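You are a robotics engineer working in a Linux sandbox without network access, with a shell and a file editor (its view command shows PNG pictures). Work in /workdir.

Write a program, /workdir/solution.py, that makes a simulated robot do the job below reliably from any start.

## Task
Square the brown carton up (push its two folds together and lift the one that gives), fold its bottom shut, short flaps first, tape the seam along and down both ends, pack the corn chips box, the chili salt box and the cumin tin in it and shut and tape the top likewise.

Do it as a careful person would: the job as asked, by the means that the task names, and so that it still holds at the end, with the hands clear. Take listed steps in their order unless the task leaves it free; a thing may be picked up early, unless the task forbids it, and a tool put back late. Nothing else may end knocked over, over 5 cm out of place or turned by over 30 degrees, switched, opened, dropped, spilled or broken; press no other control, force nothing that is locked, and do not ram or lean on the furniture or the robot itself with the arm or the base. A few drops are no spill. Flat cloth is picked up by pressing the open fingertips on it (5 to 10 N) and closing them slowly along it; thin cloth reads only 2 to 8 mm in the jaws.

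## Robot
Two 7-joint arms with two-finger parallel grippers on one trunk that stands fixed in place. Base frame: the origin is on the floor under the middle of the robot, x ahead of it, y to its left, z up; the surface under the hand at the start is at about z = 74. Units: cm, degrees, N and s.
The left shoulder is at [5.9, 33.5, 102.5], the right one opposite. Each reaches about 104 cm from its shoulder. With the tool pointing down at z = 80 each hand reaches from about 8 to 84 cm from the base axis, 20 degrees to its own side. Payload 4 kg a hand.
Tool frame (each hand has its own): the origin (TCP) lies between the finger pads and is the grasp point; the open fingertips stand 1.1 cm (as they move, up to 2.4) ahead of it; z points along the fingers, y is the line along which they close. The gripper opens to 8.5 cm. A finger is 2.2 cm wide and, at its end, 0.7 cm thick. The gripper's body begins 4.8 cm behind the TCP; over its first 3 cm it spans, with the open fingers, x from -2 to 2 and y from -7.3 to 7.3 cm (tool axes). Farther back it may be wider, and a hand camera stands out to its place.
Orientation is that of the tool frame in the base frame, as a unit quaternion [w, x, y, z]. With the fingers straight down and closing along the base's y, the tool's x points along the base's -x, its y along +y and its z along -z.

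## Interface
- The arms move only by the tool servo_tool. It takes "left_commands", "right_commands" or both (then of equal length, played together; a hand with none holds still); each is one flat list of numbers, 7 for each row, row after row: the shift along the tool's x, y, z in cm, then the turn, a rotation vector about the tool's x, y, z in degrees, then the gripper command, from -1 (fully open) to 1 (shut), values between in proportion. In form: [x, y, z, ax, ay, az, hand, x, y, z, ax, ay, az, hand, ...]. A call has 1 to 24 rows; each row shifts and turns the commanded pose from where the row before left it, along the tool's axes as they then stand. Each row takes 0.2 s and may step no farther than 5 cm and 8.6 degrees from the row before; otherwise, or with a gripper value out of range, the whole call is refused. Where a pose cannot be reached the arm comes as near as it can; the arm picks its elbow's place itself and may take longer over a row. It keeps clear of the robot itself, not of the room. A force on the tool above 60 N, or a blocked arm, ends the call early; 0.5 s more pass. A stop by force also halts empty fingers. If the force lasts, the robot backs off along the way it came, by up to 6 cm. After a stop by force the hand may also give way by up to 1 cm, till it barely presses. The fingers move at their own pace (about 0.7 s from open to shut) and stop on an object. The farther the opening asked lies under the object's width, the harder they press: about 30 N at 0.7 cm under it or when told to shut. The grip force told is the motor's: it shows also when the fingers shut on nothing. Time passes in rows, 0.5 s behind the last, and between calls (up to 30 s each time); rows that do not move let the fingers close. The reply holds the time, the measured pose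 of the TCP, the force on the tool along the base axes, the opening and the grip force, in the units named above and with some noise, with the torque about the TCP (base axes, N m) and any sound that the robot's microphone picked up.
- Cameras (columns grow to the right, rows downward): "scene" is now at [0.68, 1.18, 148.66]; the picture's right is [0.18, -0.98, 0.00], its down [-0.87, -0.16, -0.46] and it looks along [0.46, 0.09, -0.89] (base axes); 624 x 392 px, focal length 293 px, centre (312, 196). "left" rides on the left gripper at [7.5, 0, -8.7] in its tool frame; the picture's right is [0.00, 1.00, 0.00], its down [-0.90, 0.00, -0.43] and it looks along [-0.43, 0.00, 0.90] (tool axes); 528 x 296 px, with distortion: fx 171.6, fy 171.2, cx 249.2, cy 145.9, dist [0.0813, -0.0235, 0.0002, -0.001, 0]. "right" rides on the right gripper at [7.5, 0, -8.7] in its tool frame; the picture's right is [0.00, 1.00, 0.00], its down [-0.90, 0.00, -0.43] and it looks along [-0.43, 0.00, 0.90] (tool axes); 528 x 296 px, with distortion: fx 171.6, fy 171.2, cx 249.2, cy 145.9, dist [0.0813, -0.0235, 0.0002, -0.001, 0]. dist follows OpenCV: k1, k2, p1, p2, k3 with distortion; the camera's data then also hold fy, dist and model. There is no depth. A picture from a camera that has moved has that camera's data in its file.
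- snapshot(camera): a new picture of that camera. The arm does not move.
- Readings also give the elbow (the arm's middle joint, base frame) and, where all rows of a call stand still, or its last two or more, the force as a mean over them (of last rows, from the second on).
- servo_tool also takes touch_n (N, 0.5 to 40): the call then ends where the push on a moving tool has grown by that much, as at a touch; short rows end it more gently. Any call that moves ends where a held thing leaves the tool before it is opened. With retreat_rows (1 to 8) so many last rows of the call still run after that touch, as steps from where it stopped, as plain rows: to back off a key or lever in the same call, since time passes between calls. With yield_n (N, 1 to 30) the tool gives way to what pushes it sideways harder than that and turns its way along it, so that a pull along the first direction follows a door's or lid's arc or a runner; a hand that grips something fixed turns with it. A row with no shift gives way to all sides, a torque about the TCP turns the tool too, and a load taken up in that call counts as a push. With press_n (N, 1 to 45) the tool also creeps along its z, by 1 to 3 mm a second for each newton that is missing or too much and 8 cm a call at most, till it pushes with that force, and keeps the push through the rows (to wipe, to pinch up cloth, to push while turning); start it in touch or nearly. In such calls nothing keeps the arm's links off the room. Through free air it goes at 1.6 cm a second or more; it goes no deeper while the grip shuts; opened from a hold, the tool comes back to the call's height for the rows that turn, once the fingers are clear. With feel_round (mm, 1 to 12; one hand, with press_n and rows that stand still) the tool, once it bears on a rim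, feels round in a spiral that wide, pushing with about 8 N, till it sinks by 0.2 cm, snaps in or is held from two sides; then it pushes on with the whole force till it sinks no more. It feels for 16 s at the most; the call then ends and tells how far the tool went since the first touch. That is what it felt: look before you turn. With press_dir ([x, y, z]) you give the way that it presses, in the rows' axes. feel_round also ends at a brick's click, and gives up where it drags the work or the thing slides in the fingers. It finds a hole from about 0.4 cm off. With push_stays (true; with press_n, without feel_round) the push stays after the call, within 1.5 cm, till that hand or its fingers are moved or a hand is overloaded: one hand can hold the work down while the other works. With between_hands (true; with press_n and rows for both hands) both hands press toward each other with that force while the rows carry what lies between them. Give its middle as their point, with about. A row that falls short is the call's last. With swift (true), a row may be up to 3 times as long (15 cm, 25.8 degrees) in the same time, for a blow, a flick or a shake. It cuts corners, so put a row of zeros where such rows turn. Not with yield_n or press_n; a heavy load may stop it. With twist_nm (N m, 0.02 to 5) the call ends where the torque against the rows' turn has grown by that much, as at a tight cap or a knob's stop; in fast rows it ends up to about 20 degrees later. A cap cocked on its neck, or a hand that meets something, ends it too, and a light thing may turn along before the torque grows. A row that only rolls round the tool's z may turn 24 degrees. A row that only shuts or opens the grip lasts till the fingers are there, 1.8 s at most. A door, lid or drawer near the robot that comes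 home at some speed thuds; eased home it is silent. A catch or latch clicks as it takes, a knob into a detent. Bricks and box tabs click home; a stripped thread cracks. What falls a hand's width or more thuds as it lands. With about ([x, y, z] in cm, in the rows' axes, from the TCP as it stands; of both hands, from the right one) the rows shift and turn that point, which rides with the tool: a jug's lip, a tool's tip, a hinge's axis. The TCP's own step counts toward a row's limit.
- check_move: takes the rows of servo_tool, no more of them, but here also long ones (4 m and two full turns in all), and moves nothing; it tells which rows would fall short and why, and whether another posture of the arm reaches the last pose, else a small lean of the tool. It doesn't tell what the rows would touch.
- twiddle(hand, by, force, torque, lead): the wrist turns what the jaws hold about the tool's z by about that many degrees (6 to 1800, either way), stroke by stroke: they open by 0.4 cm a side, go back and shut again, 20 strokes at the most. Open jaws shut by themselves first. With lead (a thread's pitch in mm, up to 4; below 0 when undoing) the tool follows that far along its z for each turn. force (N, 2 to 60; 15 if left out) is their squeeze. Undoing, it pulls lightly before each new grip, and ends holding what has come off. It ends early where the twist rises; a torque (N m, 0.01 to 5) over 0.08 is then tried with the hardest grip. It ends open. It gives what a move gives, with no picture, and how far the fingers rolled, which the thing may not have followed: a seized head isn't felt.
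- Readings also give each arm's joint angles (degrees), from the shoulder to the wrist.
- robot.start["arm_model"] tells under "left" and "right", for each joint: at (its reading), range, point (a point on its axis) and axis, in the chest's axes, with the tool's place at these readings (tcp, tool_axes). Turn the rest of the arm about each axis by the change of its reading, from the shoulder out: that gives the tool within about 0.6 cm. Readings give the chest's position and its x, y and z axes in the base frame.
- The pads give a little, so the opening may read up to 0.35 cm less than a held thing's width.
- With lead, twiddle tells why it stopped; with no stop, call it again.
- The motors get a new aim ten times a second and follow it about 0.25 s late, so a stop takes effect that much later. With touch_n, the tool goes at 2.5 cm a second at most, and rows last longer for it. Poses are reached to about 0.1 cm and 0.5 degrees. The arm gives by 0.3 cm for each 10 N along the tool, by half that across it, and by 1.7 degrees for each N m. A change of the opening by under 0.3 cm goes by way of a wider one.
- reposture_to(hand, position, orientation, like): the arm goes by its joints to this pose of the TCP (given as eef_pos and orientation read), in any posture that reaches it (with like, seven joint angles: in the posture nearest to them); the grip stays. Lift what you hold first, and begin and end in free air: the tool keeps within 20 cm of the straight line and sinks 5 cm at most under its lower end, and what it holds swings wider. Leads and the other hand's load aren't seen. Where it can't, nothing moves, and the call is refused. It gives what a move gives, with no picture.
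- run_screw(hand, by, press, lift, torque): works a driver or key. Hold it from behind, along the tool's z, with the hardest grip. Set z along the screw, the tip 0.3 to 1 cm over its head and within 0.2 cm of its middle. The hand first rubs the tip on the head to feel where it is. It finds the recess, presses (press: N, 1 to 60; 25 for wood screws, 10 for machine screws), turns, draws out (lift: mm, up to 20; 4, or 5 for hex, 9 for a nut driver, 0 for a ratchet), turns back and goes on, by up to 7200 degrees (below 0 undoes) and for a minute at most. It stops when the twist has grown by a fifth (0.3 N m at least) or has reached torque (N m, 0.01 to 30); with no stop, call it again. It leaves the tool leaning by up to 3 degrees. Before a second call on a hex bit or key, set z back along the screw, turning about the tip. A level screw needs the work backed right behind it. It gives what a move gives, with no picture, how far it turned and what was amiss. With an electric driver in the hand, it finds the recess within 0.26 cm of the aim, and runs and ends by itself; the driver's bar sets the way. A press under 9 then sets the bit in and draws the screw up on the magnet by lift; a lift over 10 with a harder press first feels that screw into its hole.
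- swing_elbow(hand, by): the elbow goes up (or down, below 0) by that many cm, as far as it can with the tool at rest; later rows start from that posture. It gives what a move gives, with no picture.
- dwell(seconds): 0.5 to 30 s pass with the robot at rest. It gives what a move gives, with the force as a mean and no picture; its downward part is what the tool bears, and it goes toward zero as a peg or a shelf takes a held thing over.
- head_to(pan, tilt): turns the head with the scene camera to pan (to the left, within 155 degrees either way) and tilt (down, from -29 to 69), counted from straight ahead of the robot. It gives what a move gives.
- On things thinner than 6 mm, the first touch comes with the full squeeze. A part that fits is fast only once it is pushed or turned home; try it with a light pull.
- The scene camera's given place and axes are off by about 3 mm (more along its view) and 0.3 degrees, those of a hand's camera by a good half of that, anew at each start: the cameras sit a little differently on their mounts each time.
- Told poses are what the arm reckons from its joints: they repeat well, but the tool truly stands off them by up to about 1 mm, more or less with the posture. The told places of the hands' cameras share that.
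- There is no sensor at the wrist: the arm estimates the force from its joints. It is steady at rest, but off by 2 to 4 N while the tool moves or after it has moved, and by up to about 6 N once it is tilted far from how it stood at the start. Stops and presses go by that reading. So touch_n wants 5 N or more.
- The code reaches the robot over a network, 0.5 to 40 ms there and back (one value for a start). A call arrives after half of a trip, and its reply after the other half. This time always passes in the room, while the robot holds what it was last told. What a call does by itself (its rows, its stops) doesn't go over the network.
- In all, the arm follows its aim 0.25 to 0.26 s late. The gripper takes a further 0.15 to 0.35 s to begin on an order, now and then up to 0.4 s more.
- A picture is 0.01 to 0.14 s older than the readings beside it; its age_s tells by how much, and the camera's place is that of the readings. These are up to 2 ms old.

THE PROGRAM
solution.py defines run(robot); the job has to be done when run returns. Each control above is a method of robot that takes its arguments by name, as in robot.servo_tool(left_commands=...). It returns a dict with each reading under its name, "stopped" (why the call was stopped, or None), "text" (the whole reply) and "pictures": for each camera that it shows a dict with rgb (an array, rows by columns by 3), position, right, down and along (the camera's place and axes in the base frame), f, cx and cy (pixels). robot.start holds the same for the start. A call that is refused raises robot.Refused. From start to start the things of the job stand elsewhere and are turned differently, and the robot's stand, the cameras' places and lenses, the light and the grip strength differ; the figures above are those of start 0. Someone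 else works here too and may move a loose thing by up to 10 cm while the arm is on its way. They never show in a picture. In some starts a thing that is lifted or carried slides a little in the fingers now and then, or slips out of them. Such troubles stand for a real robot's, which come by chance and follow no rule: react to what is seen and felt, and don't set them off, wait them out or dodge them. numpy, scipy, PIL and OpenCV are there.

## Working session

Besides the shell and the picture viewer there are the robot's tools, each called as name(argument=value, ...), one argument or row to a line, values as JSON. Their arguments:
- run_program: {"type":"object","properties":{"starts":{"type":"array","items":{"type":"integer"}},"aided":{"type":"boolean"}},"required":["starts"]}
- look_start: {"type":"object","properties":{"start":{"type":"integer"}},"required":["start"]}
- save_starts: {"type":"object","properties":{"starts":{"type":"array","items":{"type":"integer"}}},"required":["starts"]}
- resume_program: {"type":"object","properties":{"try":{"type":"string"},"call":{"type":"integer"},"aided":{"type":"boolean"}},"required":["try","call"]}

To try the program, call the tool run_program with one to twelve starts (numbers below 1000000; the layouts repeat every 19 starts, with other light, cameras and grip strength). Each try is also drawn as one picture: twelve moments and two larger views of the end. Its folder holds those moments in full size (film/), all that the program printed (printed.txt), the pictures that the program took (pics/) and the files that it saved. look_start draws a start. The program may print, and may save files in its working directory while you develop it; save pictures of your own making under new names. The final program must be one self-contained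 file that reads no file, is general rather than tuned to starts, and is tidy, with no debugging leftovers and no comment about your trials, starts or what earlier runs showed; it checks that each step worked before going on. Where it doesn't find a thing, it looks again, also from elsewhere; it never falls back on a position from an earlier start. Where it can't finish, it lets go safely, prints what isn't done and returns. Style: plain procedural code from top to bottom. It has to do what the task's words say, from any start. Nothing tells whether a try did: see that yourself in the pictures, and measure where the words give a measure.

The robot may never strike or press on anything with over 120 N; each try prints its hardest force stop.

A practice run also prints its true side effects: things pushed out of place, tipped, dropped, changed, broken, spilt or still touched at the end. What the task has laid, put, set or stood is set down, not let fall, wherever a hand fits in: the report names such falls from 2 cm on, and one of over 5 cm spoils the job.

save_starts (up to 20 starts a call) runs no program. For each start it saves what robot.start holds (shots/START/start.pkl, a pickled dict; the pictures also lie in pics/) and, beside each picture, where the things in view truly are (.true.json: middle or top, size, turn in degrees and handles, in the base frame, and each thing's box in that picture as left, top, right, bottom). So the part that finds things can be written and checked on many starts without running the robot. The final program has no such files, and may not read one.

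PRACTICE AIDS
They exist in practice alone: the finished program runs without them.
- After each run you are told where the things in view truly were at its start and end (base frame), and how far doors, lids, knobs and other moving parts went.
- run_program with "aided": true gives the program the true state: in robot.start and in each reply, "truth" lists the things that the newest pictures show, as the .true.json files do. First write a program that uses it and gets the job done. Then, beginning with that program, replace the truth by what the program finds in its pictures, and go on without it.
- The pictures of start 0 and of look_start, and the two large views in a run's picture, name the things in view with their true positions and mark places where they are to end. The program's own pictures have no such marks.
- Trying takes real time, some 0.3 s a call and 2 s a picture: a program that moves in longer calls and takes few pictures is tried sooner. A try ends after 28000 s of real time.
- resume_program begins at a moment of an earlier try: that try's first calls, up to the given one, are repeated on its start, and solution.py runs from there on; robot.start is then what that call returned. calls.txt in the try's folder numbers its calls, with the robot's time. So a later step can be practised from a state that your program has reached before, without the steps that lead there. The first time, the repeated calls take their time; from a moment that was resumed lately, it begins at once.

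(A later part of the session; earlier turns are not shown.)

View /workdir/view/a.png

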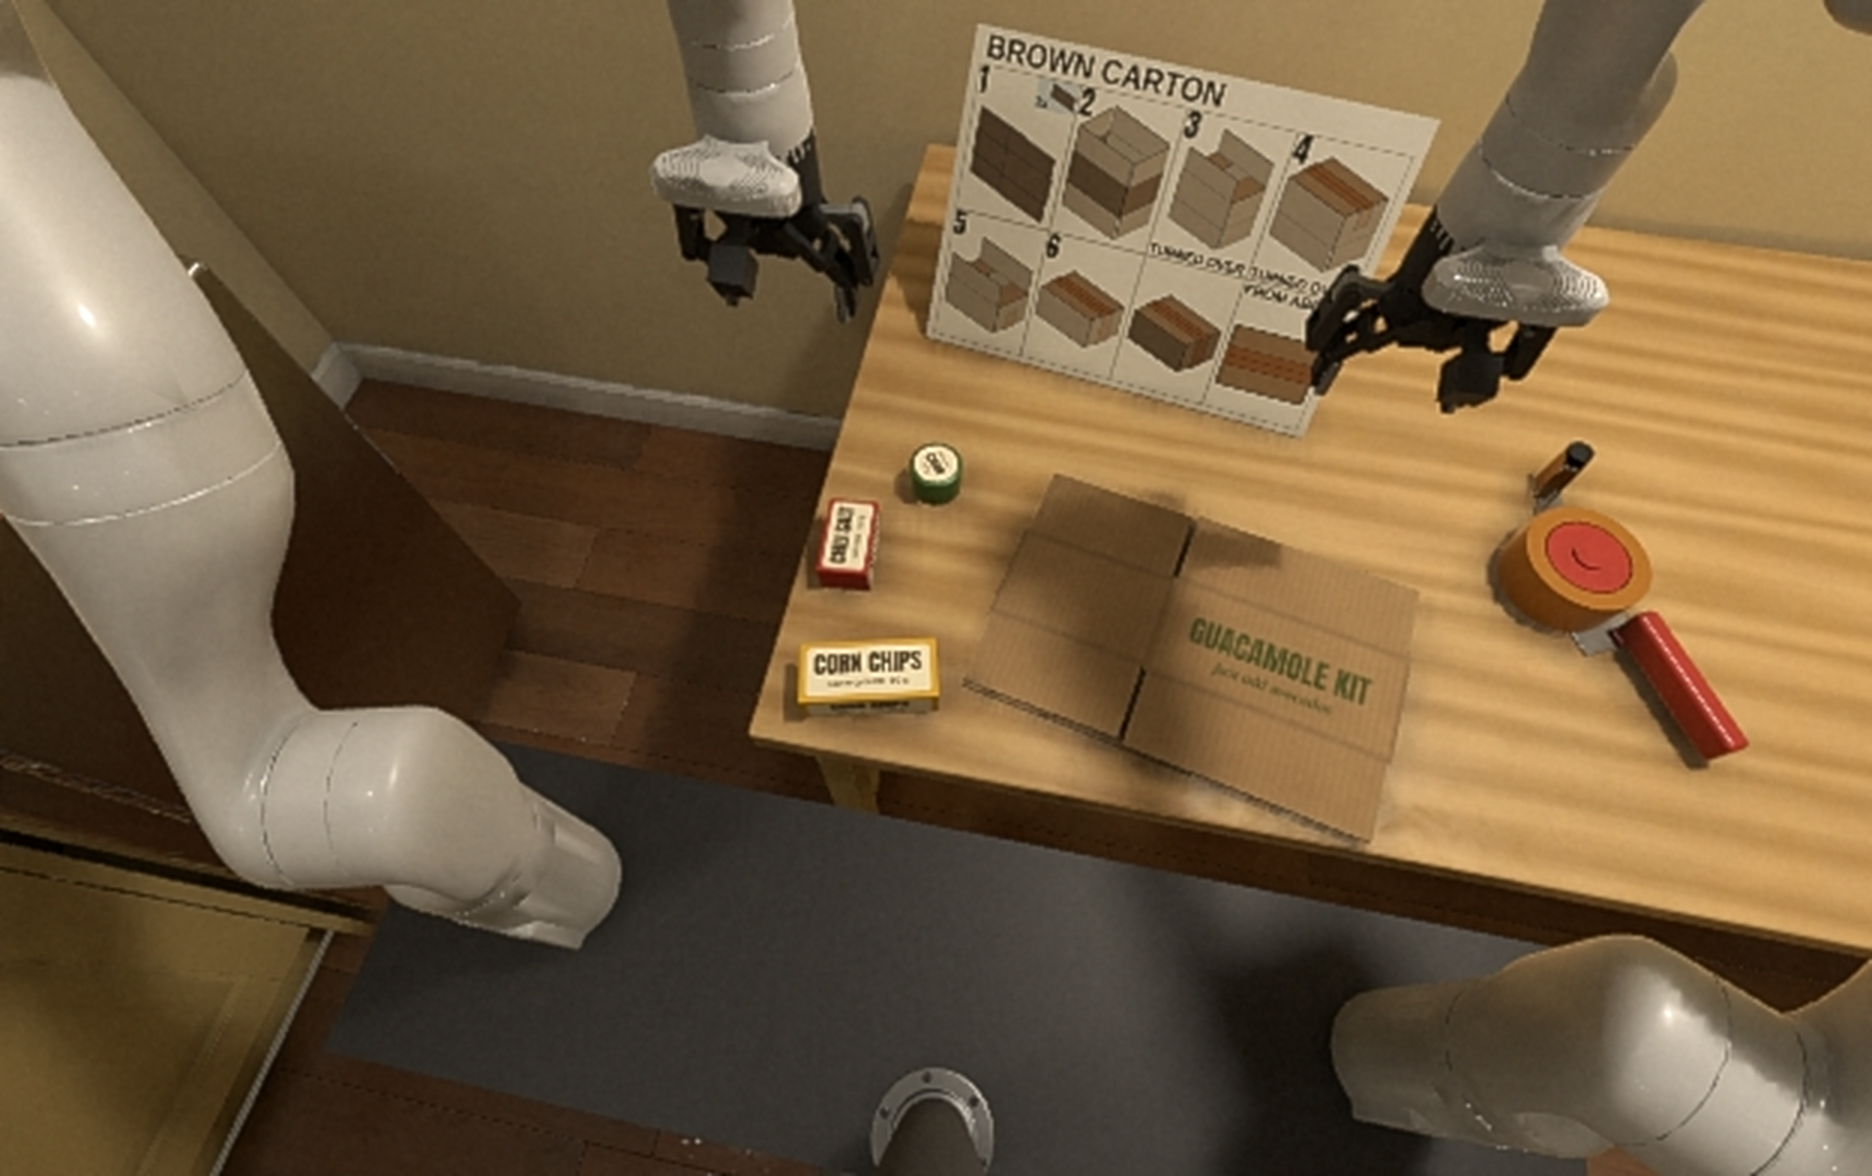

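View /workdir/view/all0.png

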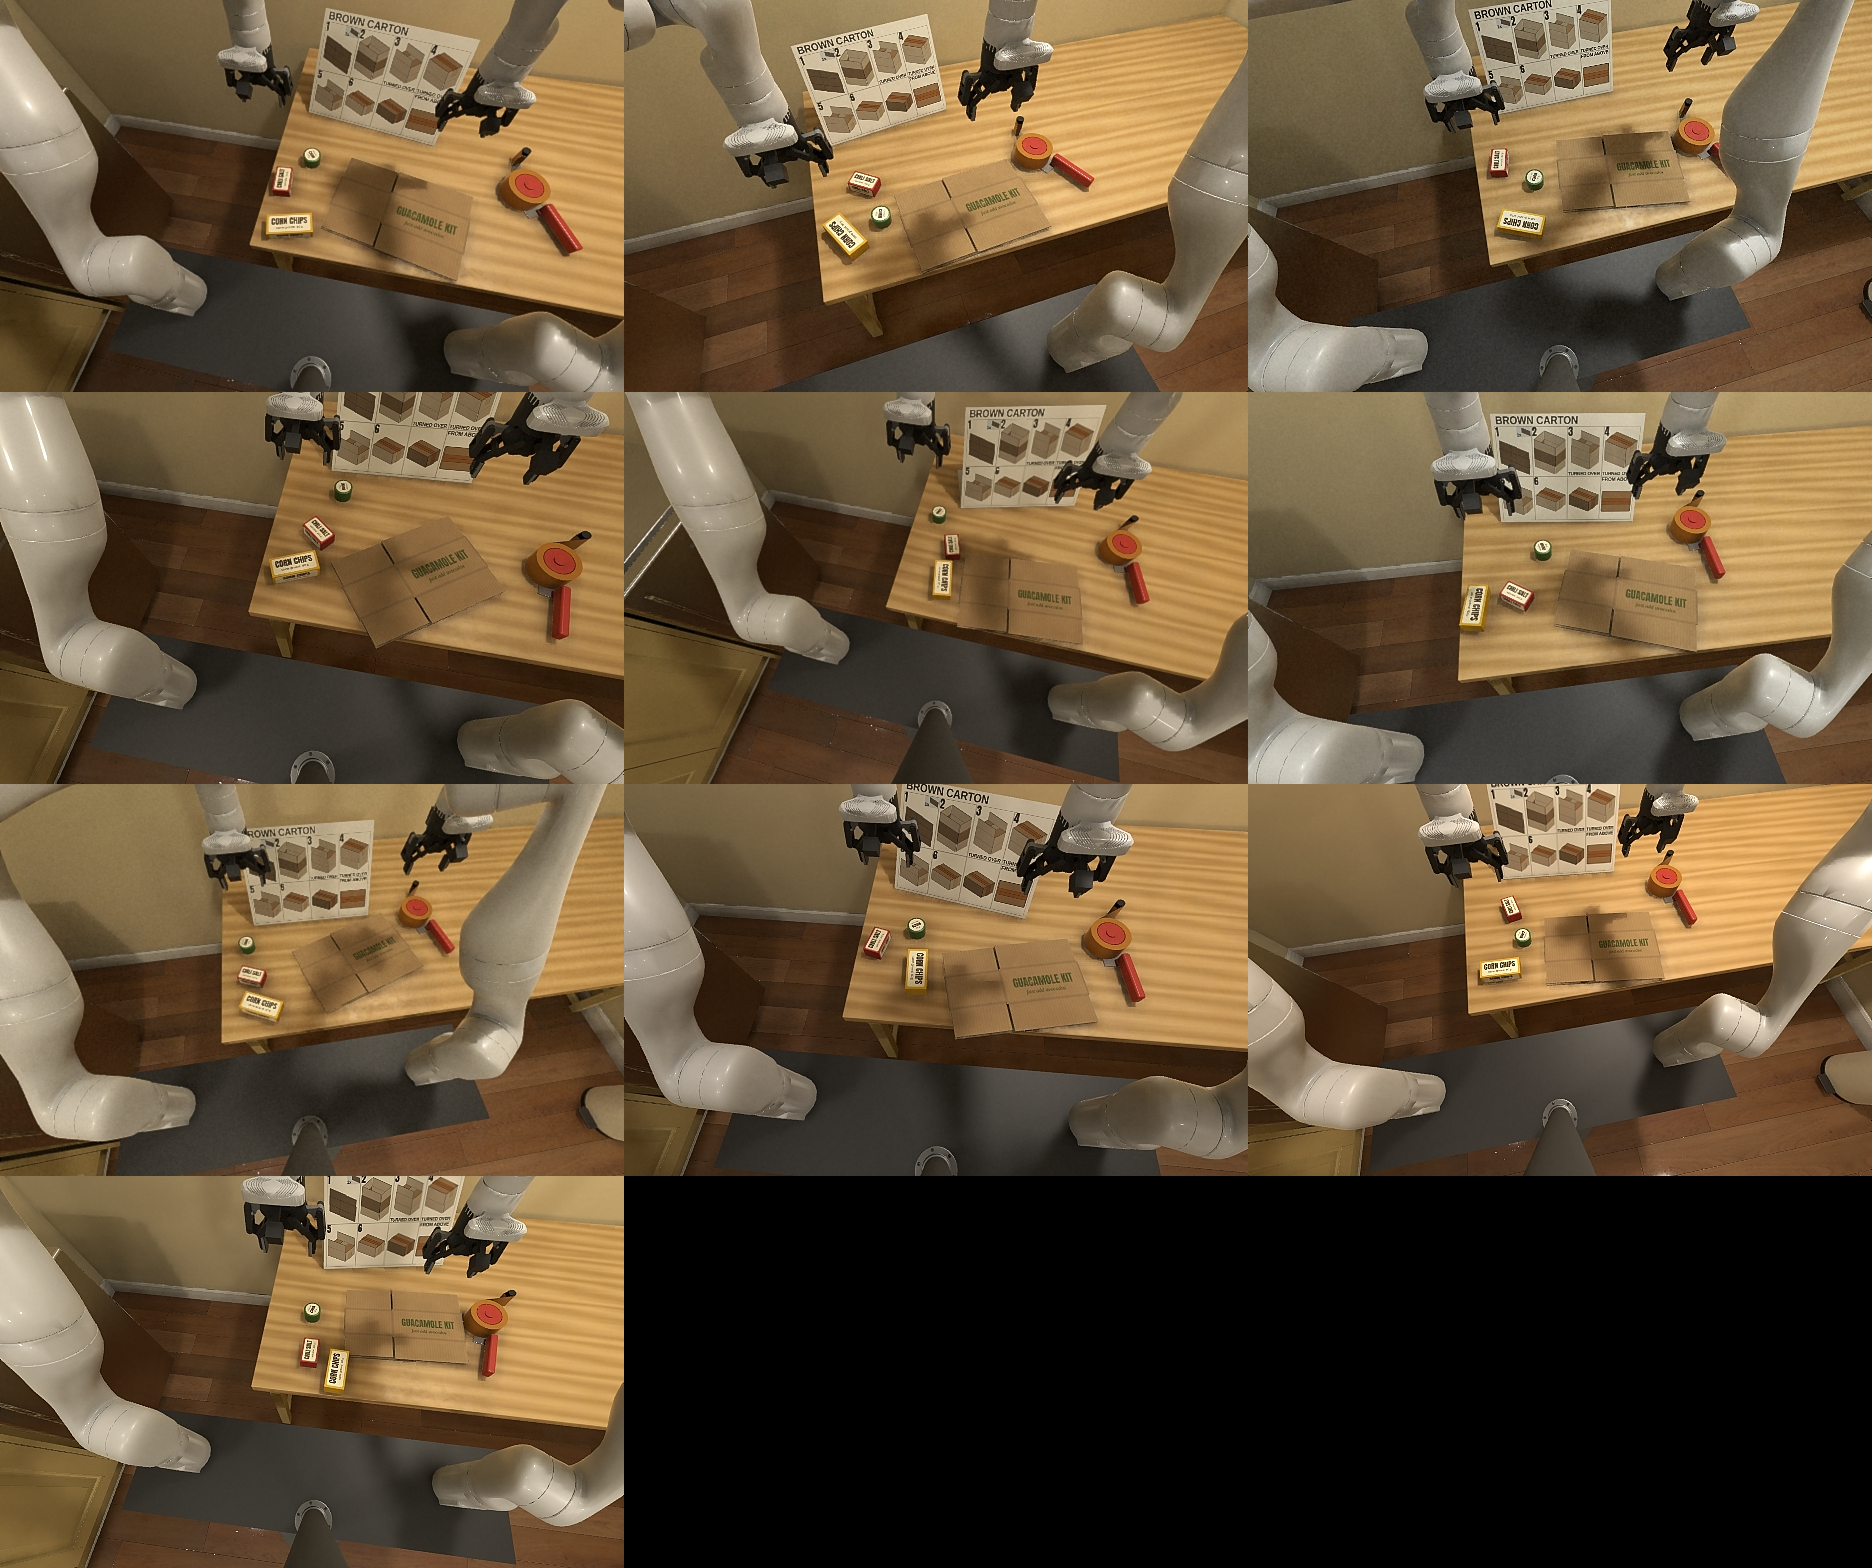

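View /workdir/view/all1.png

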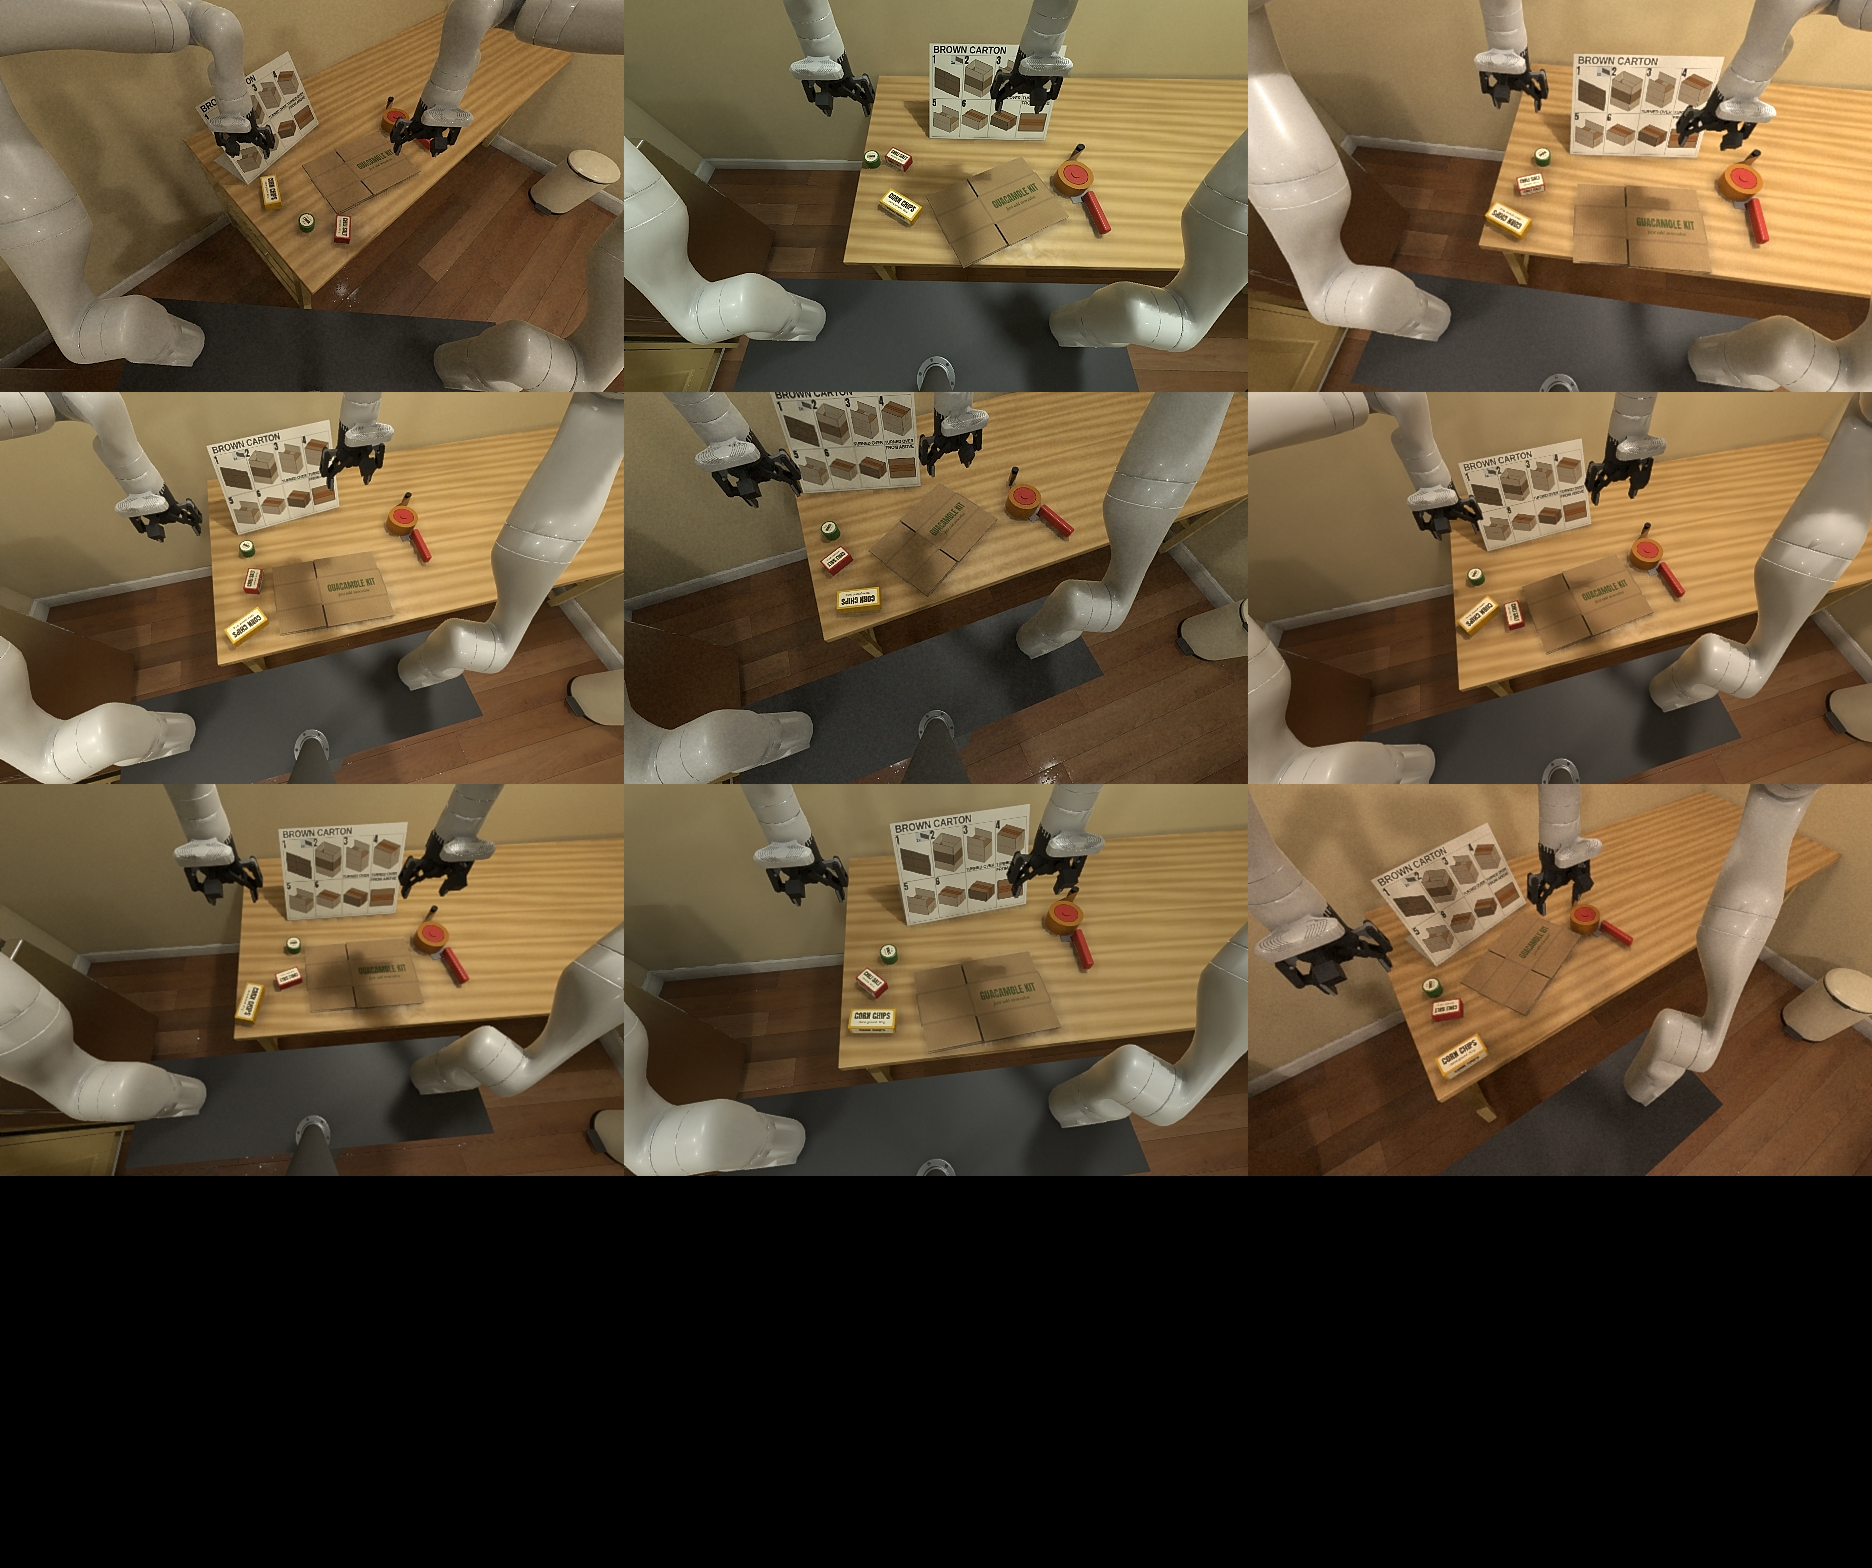

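```bash
cd /workdir; python3 -c "
import json,pickle
for i in range(19):
    s=pickle.load(open(f'shots/{i}/start.pkl','rb'))
    T={}
    for c in ['scene','left','right']:
        for t in json.load(open(f'shots/{i}/pics/000_{c}.true.json'))['things']: T[t['name']]=t
    print(i,'chest',s['chest position'],s['chest axes'][0],'L',s['left_eef_pos'],'R',s['right_eef_pos'],s['head pan, tilt'],s['pictures']['scene']['position'],s['pictures']['scene']['f'], s['pictures']['left']['f'])
    for n in ['brown carton','corn chips box','chili salt box','cumin tin','red tape gun','carton leaflet']:
        t=T.get(n)
        if t: print('    ',n,t['centre'],t['size'],t['yaw'],t['foot_top_z'],t.get('handles',''))
    print('    ', [n for n in T if not n.startswith('brown carton') and n not in ['corn chips box','chili salt box','cumin tin','red tape gun','carton leaflet']], T['brown carton inside'])
"
```

```text
0 chest [-0.01, -0.01, 102.46] [1.0, 0.0004, 0.0] L [49.56, 22.28, 98.06] R [48.98, -23.63, 98.43] [10.6, 62.4] [  0.68   1.18 148.66] 293.3 171.6
     brown carton [39.3, -9.0, 74.2] [22.0, 10.1, 0.4] -102.0 [74.0, 74.3] 
     corn chips box [27.6, 12.2, 76.0] [12.0, 5.5, 4.0] -76.0 [74.0, 78.0] 
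     chili salt box [40.7, 17.2, 75.8] [8.0, 4.8, 3.6] 5.0 [74.0, 77.6] 
     cumin tin [50.2, 10.6, 75.9] [5.2, 5.2, 3.8] -141.0 [74.0, 77.8] 
     red tape gun [47.4, -52.3, 76.9] [30.7, 12.5, 5.8] 25.0 [74.0, 79.8] [[39.7, -57.9, 76.9]]
     carton leaflet [75.8, -6.7, 87.3] [42.0, 19.3, 26.5] -99.0 [74.0, 100.5] 
     [] {'name': 'brown carton inside', 'top': [35.0, -8.1, 81.8], 'size': [20.8, 13.8], 'yaw': -102.0}
1 chest [0.01, -0.0, 102.48] [1.0, 0.0004, 0.0] L [44.5, 11.69, 103.58] R [46.82, -27.62, 107.29] [-17.1, 54.9] [  1.31  -2.12 149.56] 319.9 171.6
     brown carton [44.2, -17.1, 74.2] [22.0, 10.1, 0.4] -86.0 [74.0, 74.3] 
     corn chips box [45.7, 9.2, 76.0] [12.0, 5.5, 4.0] 28.0 [74.0, 78.0] 
     chili salt box [61.3, 1.7, 75.8] [8.0, 4.8, 3.6] -126.0 [74.0, 77.6] 
     cumin tin [48.7, -0.8, 75.9] [5.2, 5.2, 3.8] 165.0 [74.0, 77.8] 
     red tape gun [54.8, -52.2, 76.9] [30.7, 12.5, 5.8] 25.0 [74.0, 79.8] [[47.0, -57.6, 76.9]]
     [] {'name': 'brown carton inside', 'top': [39.8, -17.4, 81.8], 'size': [20.8, 13.8], 'yaw': -86.0}
2 chest [-0.0, 0.02, 102.47] [1.0, 0.0004, 0.0] L [45.55, 6.3, 99.91] R [50.82, -46.76, 100.81] [-13.8, 63.6] [  0.46  -1.49 148.53] 285.1 171.6
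     brown carton [41.5, -22.9, 74.2] [22.0, 10.1, 0.4] -99.0 [74.0, 74.3] 
     corn chips box [29.4, 1.5, 76.0] [12.0, 5.5, 4.0] 65.0 [74.0, 78.0] 
     chili salt box [50.6, 4.5, 75.8] [8.0, 4.8, 3.6] -12.0 [74.0, 77.6] 
     cumin tin [42.0, -4.6, 75.9] [5.2, 5.2, 3.8] -28.0 [74.0, 77.8] 
     red tape gun [41.6, -58.0, 76.9] [30.7, 12.5, 5.8] 16.0 [74.0, 79.8] [[33.1, -62.2, 76.9]]
     carton leaflet [80.9, -18.0, 87.3] [42.0, 19.3, 26.5] -89.0 [74.0, 100.5] 
     [] {'name': 'brown carton inside', 'top': [37.1, -22.2, 81.8], 'size': [20.8, 13.8], 'yaw': -99.0}
3 chest [-0.0, -0.01, 102.47] [1.0, 0.0004, 0.0] L [52.89, 12.46, 99.51] R [48.63, -24.32, 105.38] [10.4, 64.1] [  0.48   1.12 148.48] 323.7 171.6
     brown carton [38.7, -11.9, 74.2] [22.0, 10.1, 0.4] -56.0 [74.0, 74.3] 
     corn chips box [39.2, 12.8, 76.0] [12.0, 5.5, 4.0] -67.0 [74.0, 78.0] 
     chili salt box [50.8, 8.5, 75.8] [8.0, 4.8, 3.6] -131.0 [74.0, 77.6] 
     cumin tin [66.4, 4.1, 75.9] [5.2, 5.2, 3.8] -164.0 [74.0, 77.8] 
     red tape gun [46.9, -51.8, 76.9] [30.7, 12.5, 5.8] -11.0 [74.0, 79.8] [[37.4, -51.8, 76.9]]
     carton leaflet [85.9, -11.7, 87.3] [42.0, 19.3, 26.5] -87.0 [74.0, 100.5] 
     [] {'name': 'brown carton inside', 'top': [35.0, -14.4, 81.8], 'size': [20.8, 13.8], 'yaw': -56.0}
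4 chest [0.02, 0.0, 102.47] [1.0, 0.0004, 0.0] L [51.58, 17.17, 102.91] R [49.46, -22.46, 100.56] [13.1, 67.2] [4.0000e-02 1.3100e+00 1.4816e+02] 251.5 171.6
     brown carton [33.2, -10.5, 74.2] [22.0, 10.1, 0.4] -85.0 [74.0, 74.3] 
     corn chips box [33.1, 6.6, 76.0] [12.0, 5.5, 4.0] -171.0 [74.0, 78.0] 
     chili salt box [45.7, 6.1, 75.8] [8.0, 4.8, 3.6] 17.0 [74.0, 77.6] 
     cumin tin [57.7, 13.3, 75.9] [5.2, 5.2, 3.8] 159.0 [74.0, 77.8] 
     red tape gun [53.7, -49.3, 76.9] [30.7, 12.5, 5.8] 10.0 [74.0, 79.8] [[44.8, -52.7, 76.9]]
     carton leaflet [78.3, -11.5, 87.3] [42.0, 19.3, 26.5] -75.0 [74.0, 100.5] 
     [] {'name': 'brown carton inside', 'top': [28.8, -10.9, 81.8], 'size': [20.8, 13.8], 'yaw': -85.0}
5 chest [-0.01, 0.02, 102.48] [1.0, 0.0004, 0.0] L [45.14, 8.68, 104.4] R [47.3, -26.78, 103.61] [-6.8, 60.3] [  0.98  -0.79 148.9 ] 305.6 171.6
     brown carton [40.7, -16.7, 74.2] [22.0, 10.1, 0.4] -109.0 [74.0, 74.3] 
     corn chips box [39.2, 17.3, 76.0] [12.0, 5.5, 4.0] 171.0 [74.0, 78.0] 
     chili salt box [41.3, 6.3, 75.8] [8.0, 4.8, 3.6] -124.0 [74.0, 77.6] 
     cumin tin [55.6, -2.1, 75.9] [5.2, 5.2, 3.8] 13.0 [74.0, 77.8] 
     red tape gun [55.2, -48.6, 76.9] [30.7, 12.5, 5.8] -1.0 [74.0, 79.8] [[45.8, -50.1, 76.9]]
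     carton leaflet [76.6, -12.0, 87.3] [42.0, 19.3, 26.5] -97.0 [74.0, 100.5] 
     [] {'name': 'brown carton inside', 'top': [36.5, -15.3, 81.8], 'size': [20.8, 13.8], 'yaw': -109.0}
6 chest [-0.03, 0.01, 102.49] [1.0, 0.0004, 0.0] L [53.74, 8.07, 101.1] R [49.86, -37.8, 103.43] [-8.6, 63.3] [  0.61  -0.94 148.56] 255.2 171.6
     brown carton [40.3, -16.0, 74.2] [22.0, 10.1, 0.4] -72.0 [74.0, 74.3] 
     corn chips box [29.6, 9.3, 76.0] [12.0, 5.5, 4.0] -116.0 [74.0, 78.0] 
     chili salt box [40.4, 11.7, 75.8] [8.0, 4.8, 3.6] -113.0 [74.0, 77.6] 
     cumin tin [52.6, 12.9, 75.9] [5.2, 5.2, 3.8] -19.0 [74.0, 77.8] 
     red tape gun [54.0, -49.4, 76.9] [30.7, 12.5, 5.8] 12.0 [74.0, 79.8] [[45.3, -53.1, 76.9]]
     carton leaflet [70.8, -11.0, 87.3] [42.0, 19.3, 26.5] -92.0 [74.0, 100.5] 
     [] {'name': 'brown carton inside', 'top': [36.1, -17.4, 81.8], 'size': [20.8, 13.8], 'yaw': -72.0}
7 chest [0.0, -0.01, 102.48] [1.0, 0.0004, 0.0] L [52.18, 15.27, 102.3] R [42.59, -17.35, 106.44] [4.7, 63.1] [  0.69   0.52 148.58] 308.2 171.6
     brown carton [36.9, -10.5, 74.2] [22.0, 10.1, 0.4] -79.0 [74.0, 74.3] 
     corn chips box [39.7, 8.8, 76.0] [12.0, 5.5, 4.0] -177.0 [74.0, 78.0] 
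     chili salt box [48.1, 21.0, 75.8] [8.0, 4.8, 3.6] -14.0 [74.0, 77.6] 
     cumin tin [53.9, 10.5, 75.9] [5.2, 5.2, 3.8] -58.0 [74.0, 77.8] 
     red tape gun [50.6, -44.8, 76.9] [30.7, 12.5, 5.8] 7.0 [74.0, 79.8] [[41.6, -47.7, 76.9]]
     carton leaflet [75.1, -3.1, 87.3] [42.0, 19.3, 26.5] -102.0 [74.0, 100.5] 
     [] {'name': 'brown carton inside', 'top': [32.6, -11.4, 81.8], 'size': [20.8, 13.8], 'yaw': -79.0}
8 chest [-0.01, -0.01, 102.48] [1.0, 0.0004, 0.0] L [45.06, 9.08, 105.67] R [53.59, -32.55, 99.8] [-10.0, 66.3] [  0.21  -1.02 148.24] 257.8 171.6
     brown carton [42.1, -14.5, 74.2] [22.0, 10.1, 0.4] -97.0 [74.0, 74.3] 
     corn chips box [37.6, 10.8, 76.0] [12.0, 5.5, 4.0] -92.0 [74.0, 78.0] 
     chili salt box [60.5, 5.3, 75.8] [8.0, 4.8, 3.6] 12.0 [74.0, 77.6] 
     cumin tin [48.0, 2.6, 75.9] [5.2, 5.2, 3.8] 152.0 [74.0, 77.8] 
     red tape gun [58.7, -51.3, 76.9] [30.7, 12.5, 5.8] 3.0 [74.0, 79.8] [[49.4, -53.5, 76.9]]
     carton leaflet [83.8, -14.6, 87.3] [42.0, 19.3, 26.5] -95.0 [74.0, 100.5] 
     [] {'name': 'brown carton inside', 'top': [37.7, -14.0, 81.8], 'size': [20.8, 13.8], 'yaw': -97.0}
9 chest [0.02, 0.0, 102.49] [1.0, 0.0004, 0.0] L [44.57, 11.25, 107.62] R [48.86, -23.85, 101.54] [7.1, 66.4] [  0.24   0.73 148.24] 274.2 171.6
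     brown carton [51.8, -14.3, 74.2] [22.0, 10.1, 0.4] -88.0 [74.0, 74.3] 
     corn chips box [32.9, -2.1, 76.0] [12.0, 5.5, 4.0] -3.0 [74.0, 78.0] 
     chili salt box [38.0, 6.2, 75.8] [8.0, 4.8, 3.6] -1.0 [74.0, 77.6] 
     cumin tin [52.2, 7.2, 75.9] [5.2, 5.2, 3.8] -15.0 [74.0, 77.8] 
     red tape gun [51.9, -46.2, 76.9] [30.7, 12.5, 5.8] -13.0 [74.0, 79.8] [[42.4, -45.9, 76.9]]
     carton leaflet [85.0, -13.6, 87.3] [42.0, 19.3, 26.5] -81.0 [74.0, 100.5] 
     [] {'name': 'brown carton inside', 'top': [47.4, -14.4, 81.8], 'size': [20.8, 13.8], 'yaw': -88.0}
10 chest [-0.01, -0.01, 102.48] [1.0, 0.0, 0.0] L [50.11, 21.16, 97.52] R [49.64, -22.25, 101.81] [4.1, 55.3] [  1.56   0.51 149.5 ] 258.7 171.6
     brown carton [62.6, -6.6, 74.2] [22.0, 10.1, 0.4] -56.0 [74.0, 74.3] 
     corn chips box [52.7, 18.5, 76.0] [12.0, 5.5, 4.0] -163.0 [74.0, 78.0] 
     chili salt box [40.1, -6.2, 75.8] [8.0, 4.8, 3.6] 177.0 [74.0, 77.6] 
     cumin tin [41.5, 5.2, 75.9] [5.2, 5.2, 3.8] -131.0 [74.0, 77.8] 
     carton leaflet [79.2, 23.8, 87.3] [42.0, 19.3, 26.5] -35.0 [74.0, 100.5] 
     [] {'name': 'brown carton inside', 'top': [58.9, -9.1, 81.8], 'size': [20.8, 13.8], 'yaw': -56.0}
11 chest [-0.0, 0.01, 102.5] [1.0, 0.0, 0.0] L [49.57, 22.21, 103.22] R [51.03, -18.67, 103.56] [1.4, 60.7] [  0.99   0.16 148.85] 263.9 171.6
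     brown carton [36.0, -11.1, 74.2] [22.0, 10.1, 0.4] -64.0 [74.0, 74.3] 
     corn chips box [37.9, 11.5, 76.0] [12.0, 5.5, 4.0] -123.0 [74.0, 78.0] 
     chili salt box [56.2, 13.9, 75.8] [8.0, 4.8, 3.6] -120.0 [74.0, 77.6] 
     cumin tin [55.8, 22.9, 75.9] [5.2, 5.2, 3.8] -86.0 [74.0, 77.8] 
     red tape gun [45.1, -44.4, 76.9] [30.7, 12.5, 5.8] 8.0 [74.0, 79.8] [[36.1, -47.4, 76.9]]
     carton leaflet [76.5, -17.3, 87.3] [42.0, 19.3, 26.5] -90.0 [74.0, 100.5] 
     [] {'name': 'brown carton inside', 'top': [32.0, -13.1, 81.8], 'size': [20.8, 13.8], 'yaw': -64.0}
12 chest [-0.01, 0.0, 102.47] [1.0, 0.0, 0.0] L [51.53, 17.29, 102.44] R [47.75, -25.96, 99.78] [7.4, 59.6] [  1.06   0.86 148.98] 283.8 171.6
     brown carton [37.6, -9.8, 74.2] [22.0, 10.1, 0.4] -87.0 [74.0, 74.3] 
     corn chips box [33.7, 19.5, 76.0] [12.0, 5.5, 4.0] 68.0 [74.0, 78.0] 
     chili salt box [46.6, 15.7, 75.8] [8.0, 4.8, 3.6] -68.0 [74.0, 77.6] 
     cumin tin [57.3, 13.7, 75.9] [5.2, 5.2, 3.8] -43.0 [74.0, 77.8] 
     red tape gun [51.0, -48.2, 76.9] [30.7, 12.5, 5.8] 0.0 [74.0, 79.8] [[41.7, -50.0, 76.9]]
     carton leaflet [72.4, -14.9, 87.3] [42.0, 19.3, 26.5] -85.0 [74.0, 100.5] 
     [] {'name': 'brown carton inside', 'top': [33.2, -10.1, 81.8], 'size': [20.8, 13.8], 'yaw': -87.0}
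13 chest [-0.01, -0.01, 102.49] [1.0, 0.0004, 0.0] L [49.73, 21.87, 98.92] R [49.45, -22.59, 106.55] [-13.3, 61.8] [  0.68  -1.48 148.73] 249.6 171.6
     brown carton [37.4, -8.9, 74.2] [22.0, 10.1, 0.4] -93.0 [74.0, 74.3] 
     corn chips box [29.9, 11.8, 76.0] [12.0, 5.5, 4.0] 116.0 [74.0, 78.0] 
     chili salt box [45.6, 7.8, 75.8] [8.0, 4.8, 3.6] -19.0 [74.0, 77.6] 
     cumin tin [59.4, 8.4, 75.9] [5.2, 5.2, 3.8] 48.0 [74.0, 77.8] 
     red tape gun [54.5, -51.3, 76.9] [30.7, 12.5, 5.8] -3.0 [74.0, 79.8] [[45.1, -52.5, 76.9]]
     carton leaflet [80.1, -8.4, 87.3] [42.0, 19.3, 26.5] -83.0 [74.0, 100.5] 
     [] {'name': 'brown carton inside', 'top': [32.9, -8.7, 81.8], 'size': [20.8, 13.8], 'yaw': -93.0}
14 chest [-0.01, -0.0, 102.48] [1.0, 0.0004, 0.0] L [51.66, 16.79, 102.55] R [48.96, -23.59, 100.18] [-20.2, 66.1] [-3.0000e-02 -2.0500e+00  1.4826e+02] 265.2 171.6
     brown carton [44.6, -12.6, 74.2] [22.0, 10.1, 0.4] -60.0 [74.0, 74.3] 
     corn chips box [33.5, 9.3, 76.0] [12.0, 5.5, 4.0] 77.0 [74.0, 78.0] 
     chili salt box [48.9, 12.9, 75.8] [8.0, 4.8, 3.6] 115.0 [74.0, 77.6] 
     cumin tin [60.5, 12.5, 75.9] [5.2, 5.2, 3.8] 141.0 [74.0, 77.8] 
     red tape gun [46.0, -53.5, 76.9] [30.7, 12.5, 5.8] 18.0 [74.0, 79.8] [[37.6, -58.0, 76.9]]
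     carton leaflet [84.9, -4.1, 87.3] [42.0, 19.3, 26.5] -106.0 [74.0, 100.5] 
     [] {'name': 'brown carton inside', 'top': [40.7, -14.9, 81.8], 'size': [20.8, 13.8], 'yaw': -60.0}
15 chest [0.01, 0.0, 102.48] [1.0, 0.0004, 0.0] L [53.08, 11.73, 100.51] R [47.11, -27.17, 108.14] [-14.7, 58.5] [  1.01  -1.73 149.11] 256.0 171.6
     brown carton [38.2, -12.9, 74.2] [22.0, 10.1, 0.4] -83.0 [74.0, 74.3] 
     corn chips box [41.2, 13.7, 76.0] [12.0, 5.5, 4.0] 123.0 [74.0, 78.0] 
     chili salt box [38.7, 3.3, 75.8] [8.0, 4.8, 3.6] -178.0 [74.0, 77.6] 
     cumin tin [56.3, 13.4, 75.9] [5.2, 5.2, 3.8] 152.0 [74.0, 77.8] 
     red tape gun [46.2, -47.4, 76.9] [30.7, 12.5, 5.8] 4.0 [74.0, 79.8] [[37.0, -49.9, 76.9]]
     carton leaflet [79.2, -11.5, 87.3] [42.0, 19.3, 26.5] -85.0 [74.0, 100.5] 
     [] {'name': 'brown carton inside', 'top': [33.7, -13.4, 81.8], 'size': [20.8, 13.8], 'yaw': -83.0}
16 chest [0.01, 0.02, 102.49] [1.0, 0.0004, 0.0] L [43.9, 13.78, 107.68] R [44.58, -31.05, 105.09] [-4.5, 62.5] [  0.75  -0.5  148.65] 246.9 171.6
     brown carton [40.0, -12.5, 74.2] [22.0, 10.1, 0.4] -90.0 [74.0, 74.3] 
     corn chips box [31.4, 16.6, 76.0] [12.0, 5.5, 4.0] 164.0 [74.0, 78.0] 
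     chili salt box [39.3, 4.4, 75.8] [8.0, 4.8, 3.6] 108.0 [74.0, 77.6] 
     cumin tin [52.2, 2.1, 75.9] [5.2, 5.2, 3.8] -85.0 [74.0, 77.8] 
     red tape gun [47.4, -48.1, 76.9] [30.7, 12.5, 5.8] 10.0 [74.0, 79.8] [[38.5, -51.4, 76.9]]
     carton leaflet [74.9, -17.0, 87.3] [42.0, 19.3, 26.5] -90.0 [74.0, 100.5] 
     [] {'name': 'brown carton inside', 'top': [35.5, -12.5, 81.8], 'size': [20.8, 13.8], 'yaw': -90.0}
17 chest [0.01, 0.0, 102.49] [1.0, 0.0004, 0.0] L [50.82, 19.39, 102.87] R [46.54, -28.09, 104.14] [-6.6, 59.8] [  1.04  -0.78 148.96] 291.2 171.6
     brown carton [35.5, -10.8, 74.2] [22.0, 10.1, 0.4] -85.0 [74.0, 74.3] 
     corn chips box [32.0, 12.5, 76.0] [12.0, 5.5, 4.0] -97.0 [74.0, 78.0] 
     chili salt box [44.0, 12.9, 75.8] [8.0, 4.8, 3.6] -136.0 [74.0, 77.6] 
     cumin tin [53.3, 7.6, 75.9] [5.2, 5.2, 3.8] 12.0 [74.0, 77.8] 
     red tape gun [56.9, -50.1, 76.9] [30.7, 12.5, 5.8] -4.0 [74.0, 79.8] [[47.4, -51.2, 76.9]]
     carton leaflet [77.5, -18.3, 87.3] [42.0, 19.3, 26.5] -83.0 [74.0, 100.5] 
     [] {'name': 'brown carton inside', 'top': [31.1, -11.2, 81.8], 'size': [20.8, 13.8], 'yaw': -85.0}
18 chest [-0.01, -0.0, 102.47] [1.0, 0.0004, 0.0] L [45.1, 8.91, 108.14] R [43.46, -32.68, 106.58] [-33.5, 54.9] [  0.42  -3.99 149.56] 286.4 171.6
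     brown carton [55.3, -21.6, 74.2] [22.0, 10.1, 0.4] -62.0 [74.0, 74.3] 
     corn chips box [37.1, 2.2, 76.0] [12.0, 5.5, 4.0] -87.0 [74.0, 78.0] 
     chili salt box [52.8, 0.3, 75.8] [8.0, 4.8, 3.6] 67.0 [74.0, 77.6] 
     cumin tin [62.6, 1.4, 75.9] [5.2, 5.2, 3.8] 160.0 [74.0, 77.8] 
     red tape gun [57.0, -56.4, 76.9] [30.7, 12.5, 5.8] 12.0 [74.0, 79.8] [[48.2, -60.0, 76.9]]
     [] {'name': 'brown carton inside', 'top': [51.3, -23.7, 81.8], 'size': [20.8, 13.8], 'yaw': -62.0}
```

```bash
mkdir -p /workdir/dev; cd /workdir; cat > dev/lib0.py <<'EOF'
import numpy as np, time, json
from scipy.spatial.transform import Rotation as Rot, Slerp
np.set_printoptions(precision=2, suppress=True, linewidth=200)
class S: pass
def quatR(q): return Rot.from_quat([q[1],q[2],q[3],q[0]]).as_matrix()
def Rquat(R):
    q=Rot.from_matrix(R).as_quat(); return [float(q[3]),float(q[0]),float(q[1]),float(q[2])]
def unit(v):
    v=np.asarray(v,float); return v/np.linalg.norm(v)
def rot(axis,deg): return Rot.from_rotvec(unit(axis)*np.radians(deg)).as_matrix()
def frame(z,x):
    z=unit(z); x=np.asarray(x,float); x=unit(x-z*(x@z)); return np.column_stack([x,np.cross(z,x),z])
X,Y,Z=np.eye(3)
DOWN=frame(-Z,-X)
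def init(robot):
    S.robot=robot; S.last=robot.start
    S.grip={h:float(np.clip(1-2*robot.start[h+'_grip_width']/8.5,-1,1)) for h in('left','right')}
    for h in S.grip:
        if robot.start[h+'_gripper_force']>8: S.grip[h]=1.0
def pose(h): return np.array(S.last[h+'_eef_pos'],float), quatR(S.last[h+'_orientation'])
def force(h): return np.array(S.last[h+'_force'],float)
def show(tag=''):
    r=S.last
    print(tag,'t',r['time'],'stop',r['stopped'])
    for h in('left','right'):
        p,R=pose(h); print('   ',h,p,'z',R[:,2],'x',R[:,0],'F',force(h),'T',np.array(r[h+'_torque']),'w',r[h+'_grip_width'],r[h+'_gripper_force'],'q',r[h+'_joint angles'],'el',r[h+'_elbow'])
    for l in r['text'].split('\n'):
        if not l.startswith(('left_','right_','time','chest','head','truth')): print('    >',l[:300])
def go(left=None,right=None,step=4.0,turn=7.0,hold=0,**kw):
    """each hand: list of (p,R,grip) way points"""
    ways={h:w for h,w in(('left',left),('right',right)) if w is not None}
    n=max(len(w) for w in ways.values())
    cur={h:pose(h) for h in ways}
    path={h:[] for h in ways}
    for i in range(n):
        tg={}
        k=1
        for h,w in ways.items():
            p,R,g=w[min(i,len(w)-1)]
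            p=cur[h][0] if p is None else np.asarray(p,float); R=cur[h][1] if R is None else R
            if g is not None: S.grip[h]=g
            rv=Rot.from_matrix(cur[h][1].T@R).as_rotvec()
            k=max(k,int(np.ceil(np.linalg.norm(p-cur[h][0])/step)),int(np.ceil(np.degrees(np.linalg.norm(rv))/turn)))
            tg[h]=(p,R,rv)
        for h in ways:
            p,R,rv=tg[h]; p0,R0=cur[h]
            for j in range(1,k+1): path[h].append((p0+(p-p0)*j/k,R0@Rot.from_rotvec(rv*j/k).as_matrix(),S.grip[h]))
            cur[h]=(p,R)
    for h in ways: path[h]+= [path[h][-1]]*hold
    N=len(next(iter(path.values())))
    prev={h:pose(h) for h in ways}
    for a in range(0,N,24):
        args={}
        for h in ways:
            rows=[]
            for p,R,g in path[h][a:a+24]:
                p0,R0=prev[h]
                rows+=list(R0.T@(p-p0))+list(Rot.from_matrix(R0.T@R).as_rotvec(degrees=True))+[g]
                prev[h]=(p,R)
            args[h+'_commands']=[float(v) for v in rows]
        S.last=S.robot.servo_tool(**args,**kw)
        if S.last['stopped']: break
    return S.last
def snap(c):
    r=S.robot.snapshot(camera=c); S.shot=r; return r['pictures'][c]
def truth(r=None):
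    r=r or S.last
    t=r.get('truth')
    return t
EOF
cat > dev/e1.py <<'EOF'
def run(robot):
    init(robot)
    print(robot.start.keys()); print(robot.start.get('truth'))
    t=time.time()
    go(left=[([50,-2,100],frame([1,0,-0.05],[0,0,1])if 0 else frame([0.6,0,-0.8],[-1,0,0]),1)])
    show('a'); print(S.last['text']); print(S.last.keys(), S.last['pictures'].keys(), time.time()-t)
    snap('left')
    go(right=[([52,-52,86],DOWN,-1)]); show('b'); snap('right')
    go(right=[([60,-50,83],DOWN,-1)]); show('b'); snap('right')
    go(right=[([63,-47,83],rot(Z,90)@DOWN,-1)]); show('b'); snap('right')
    go(right=[([56,-54,83],rot(Z,-90)@DOWN,-1)]); show('b'); snap('right')
    print(S.shot['text'])
    print(time.time()-t)
EOF
cat dev/lib0.py dev/e1.py > solution.py
```

```text
(no output)
```

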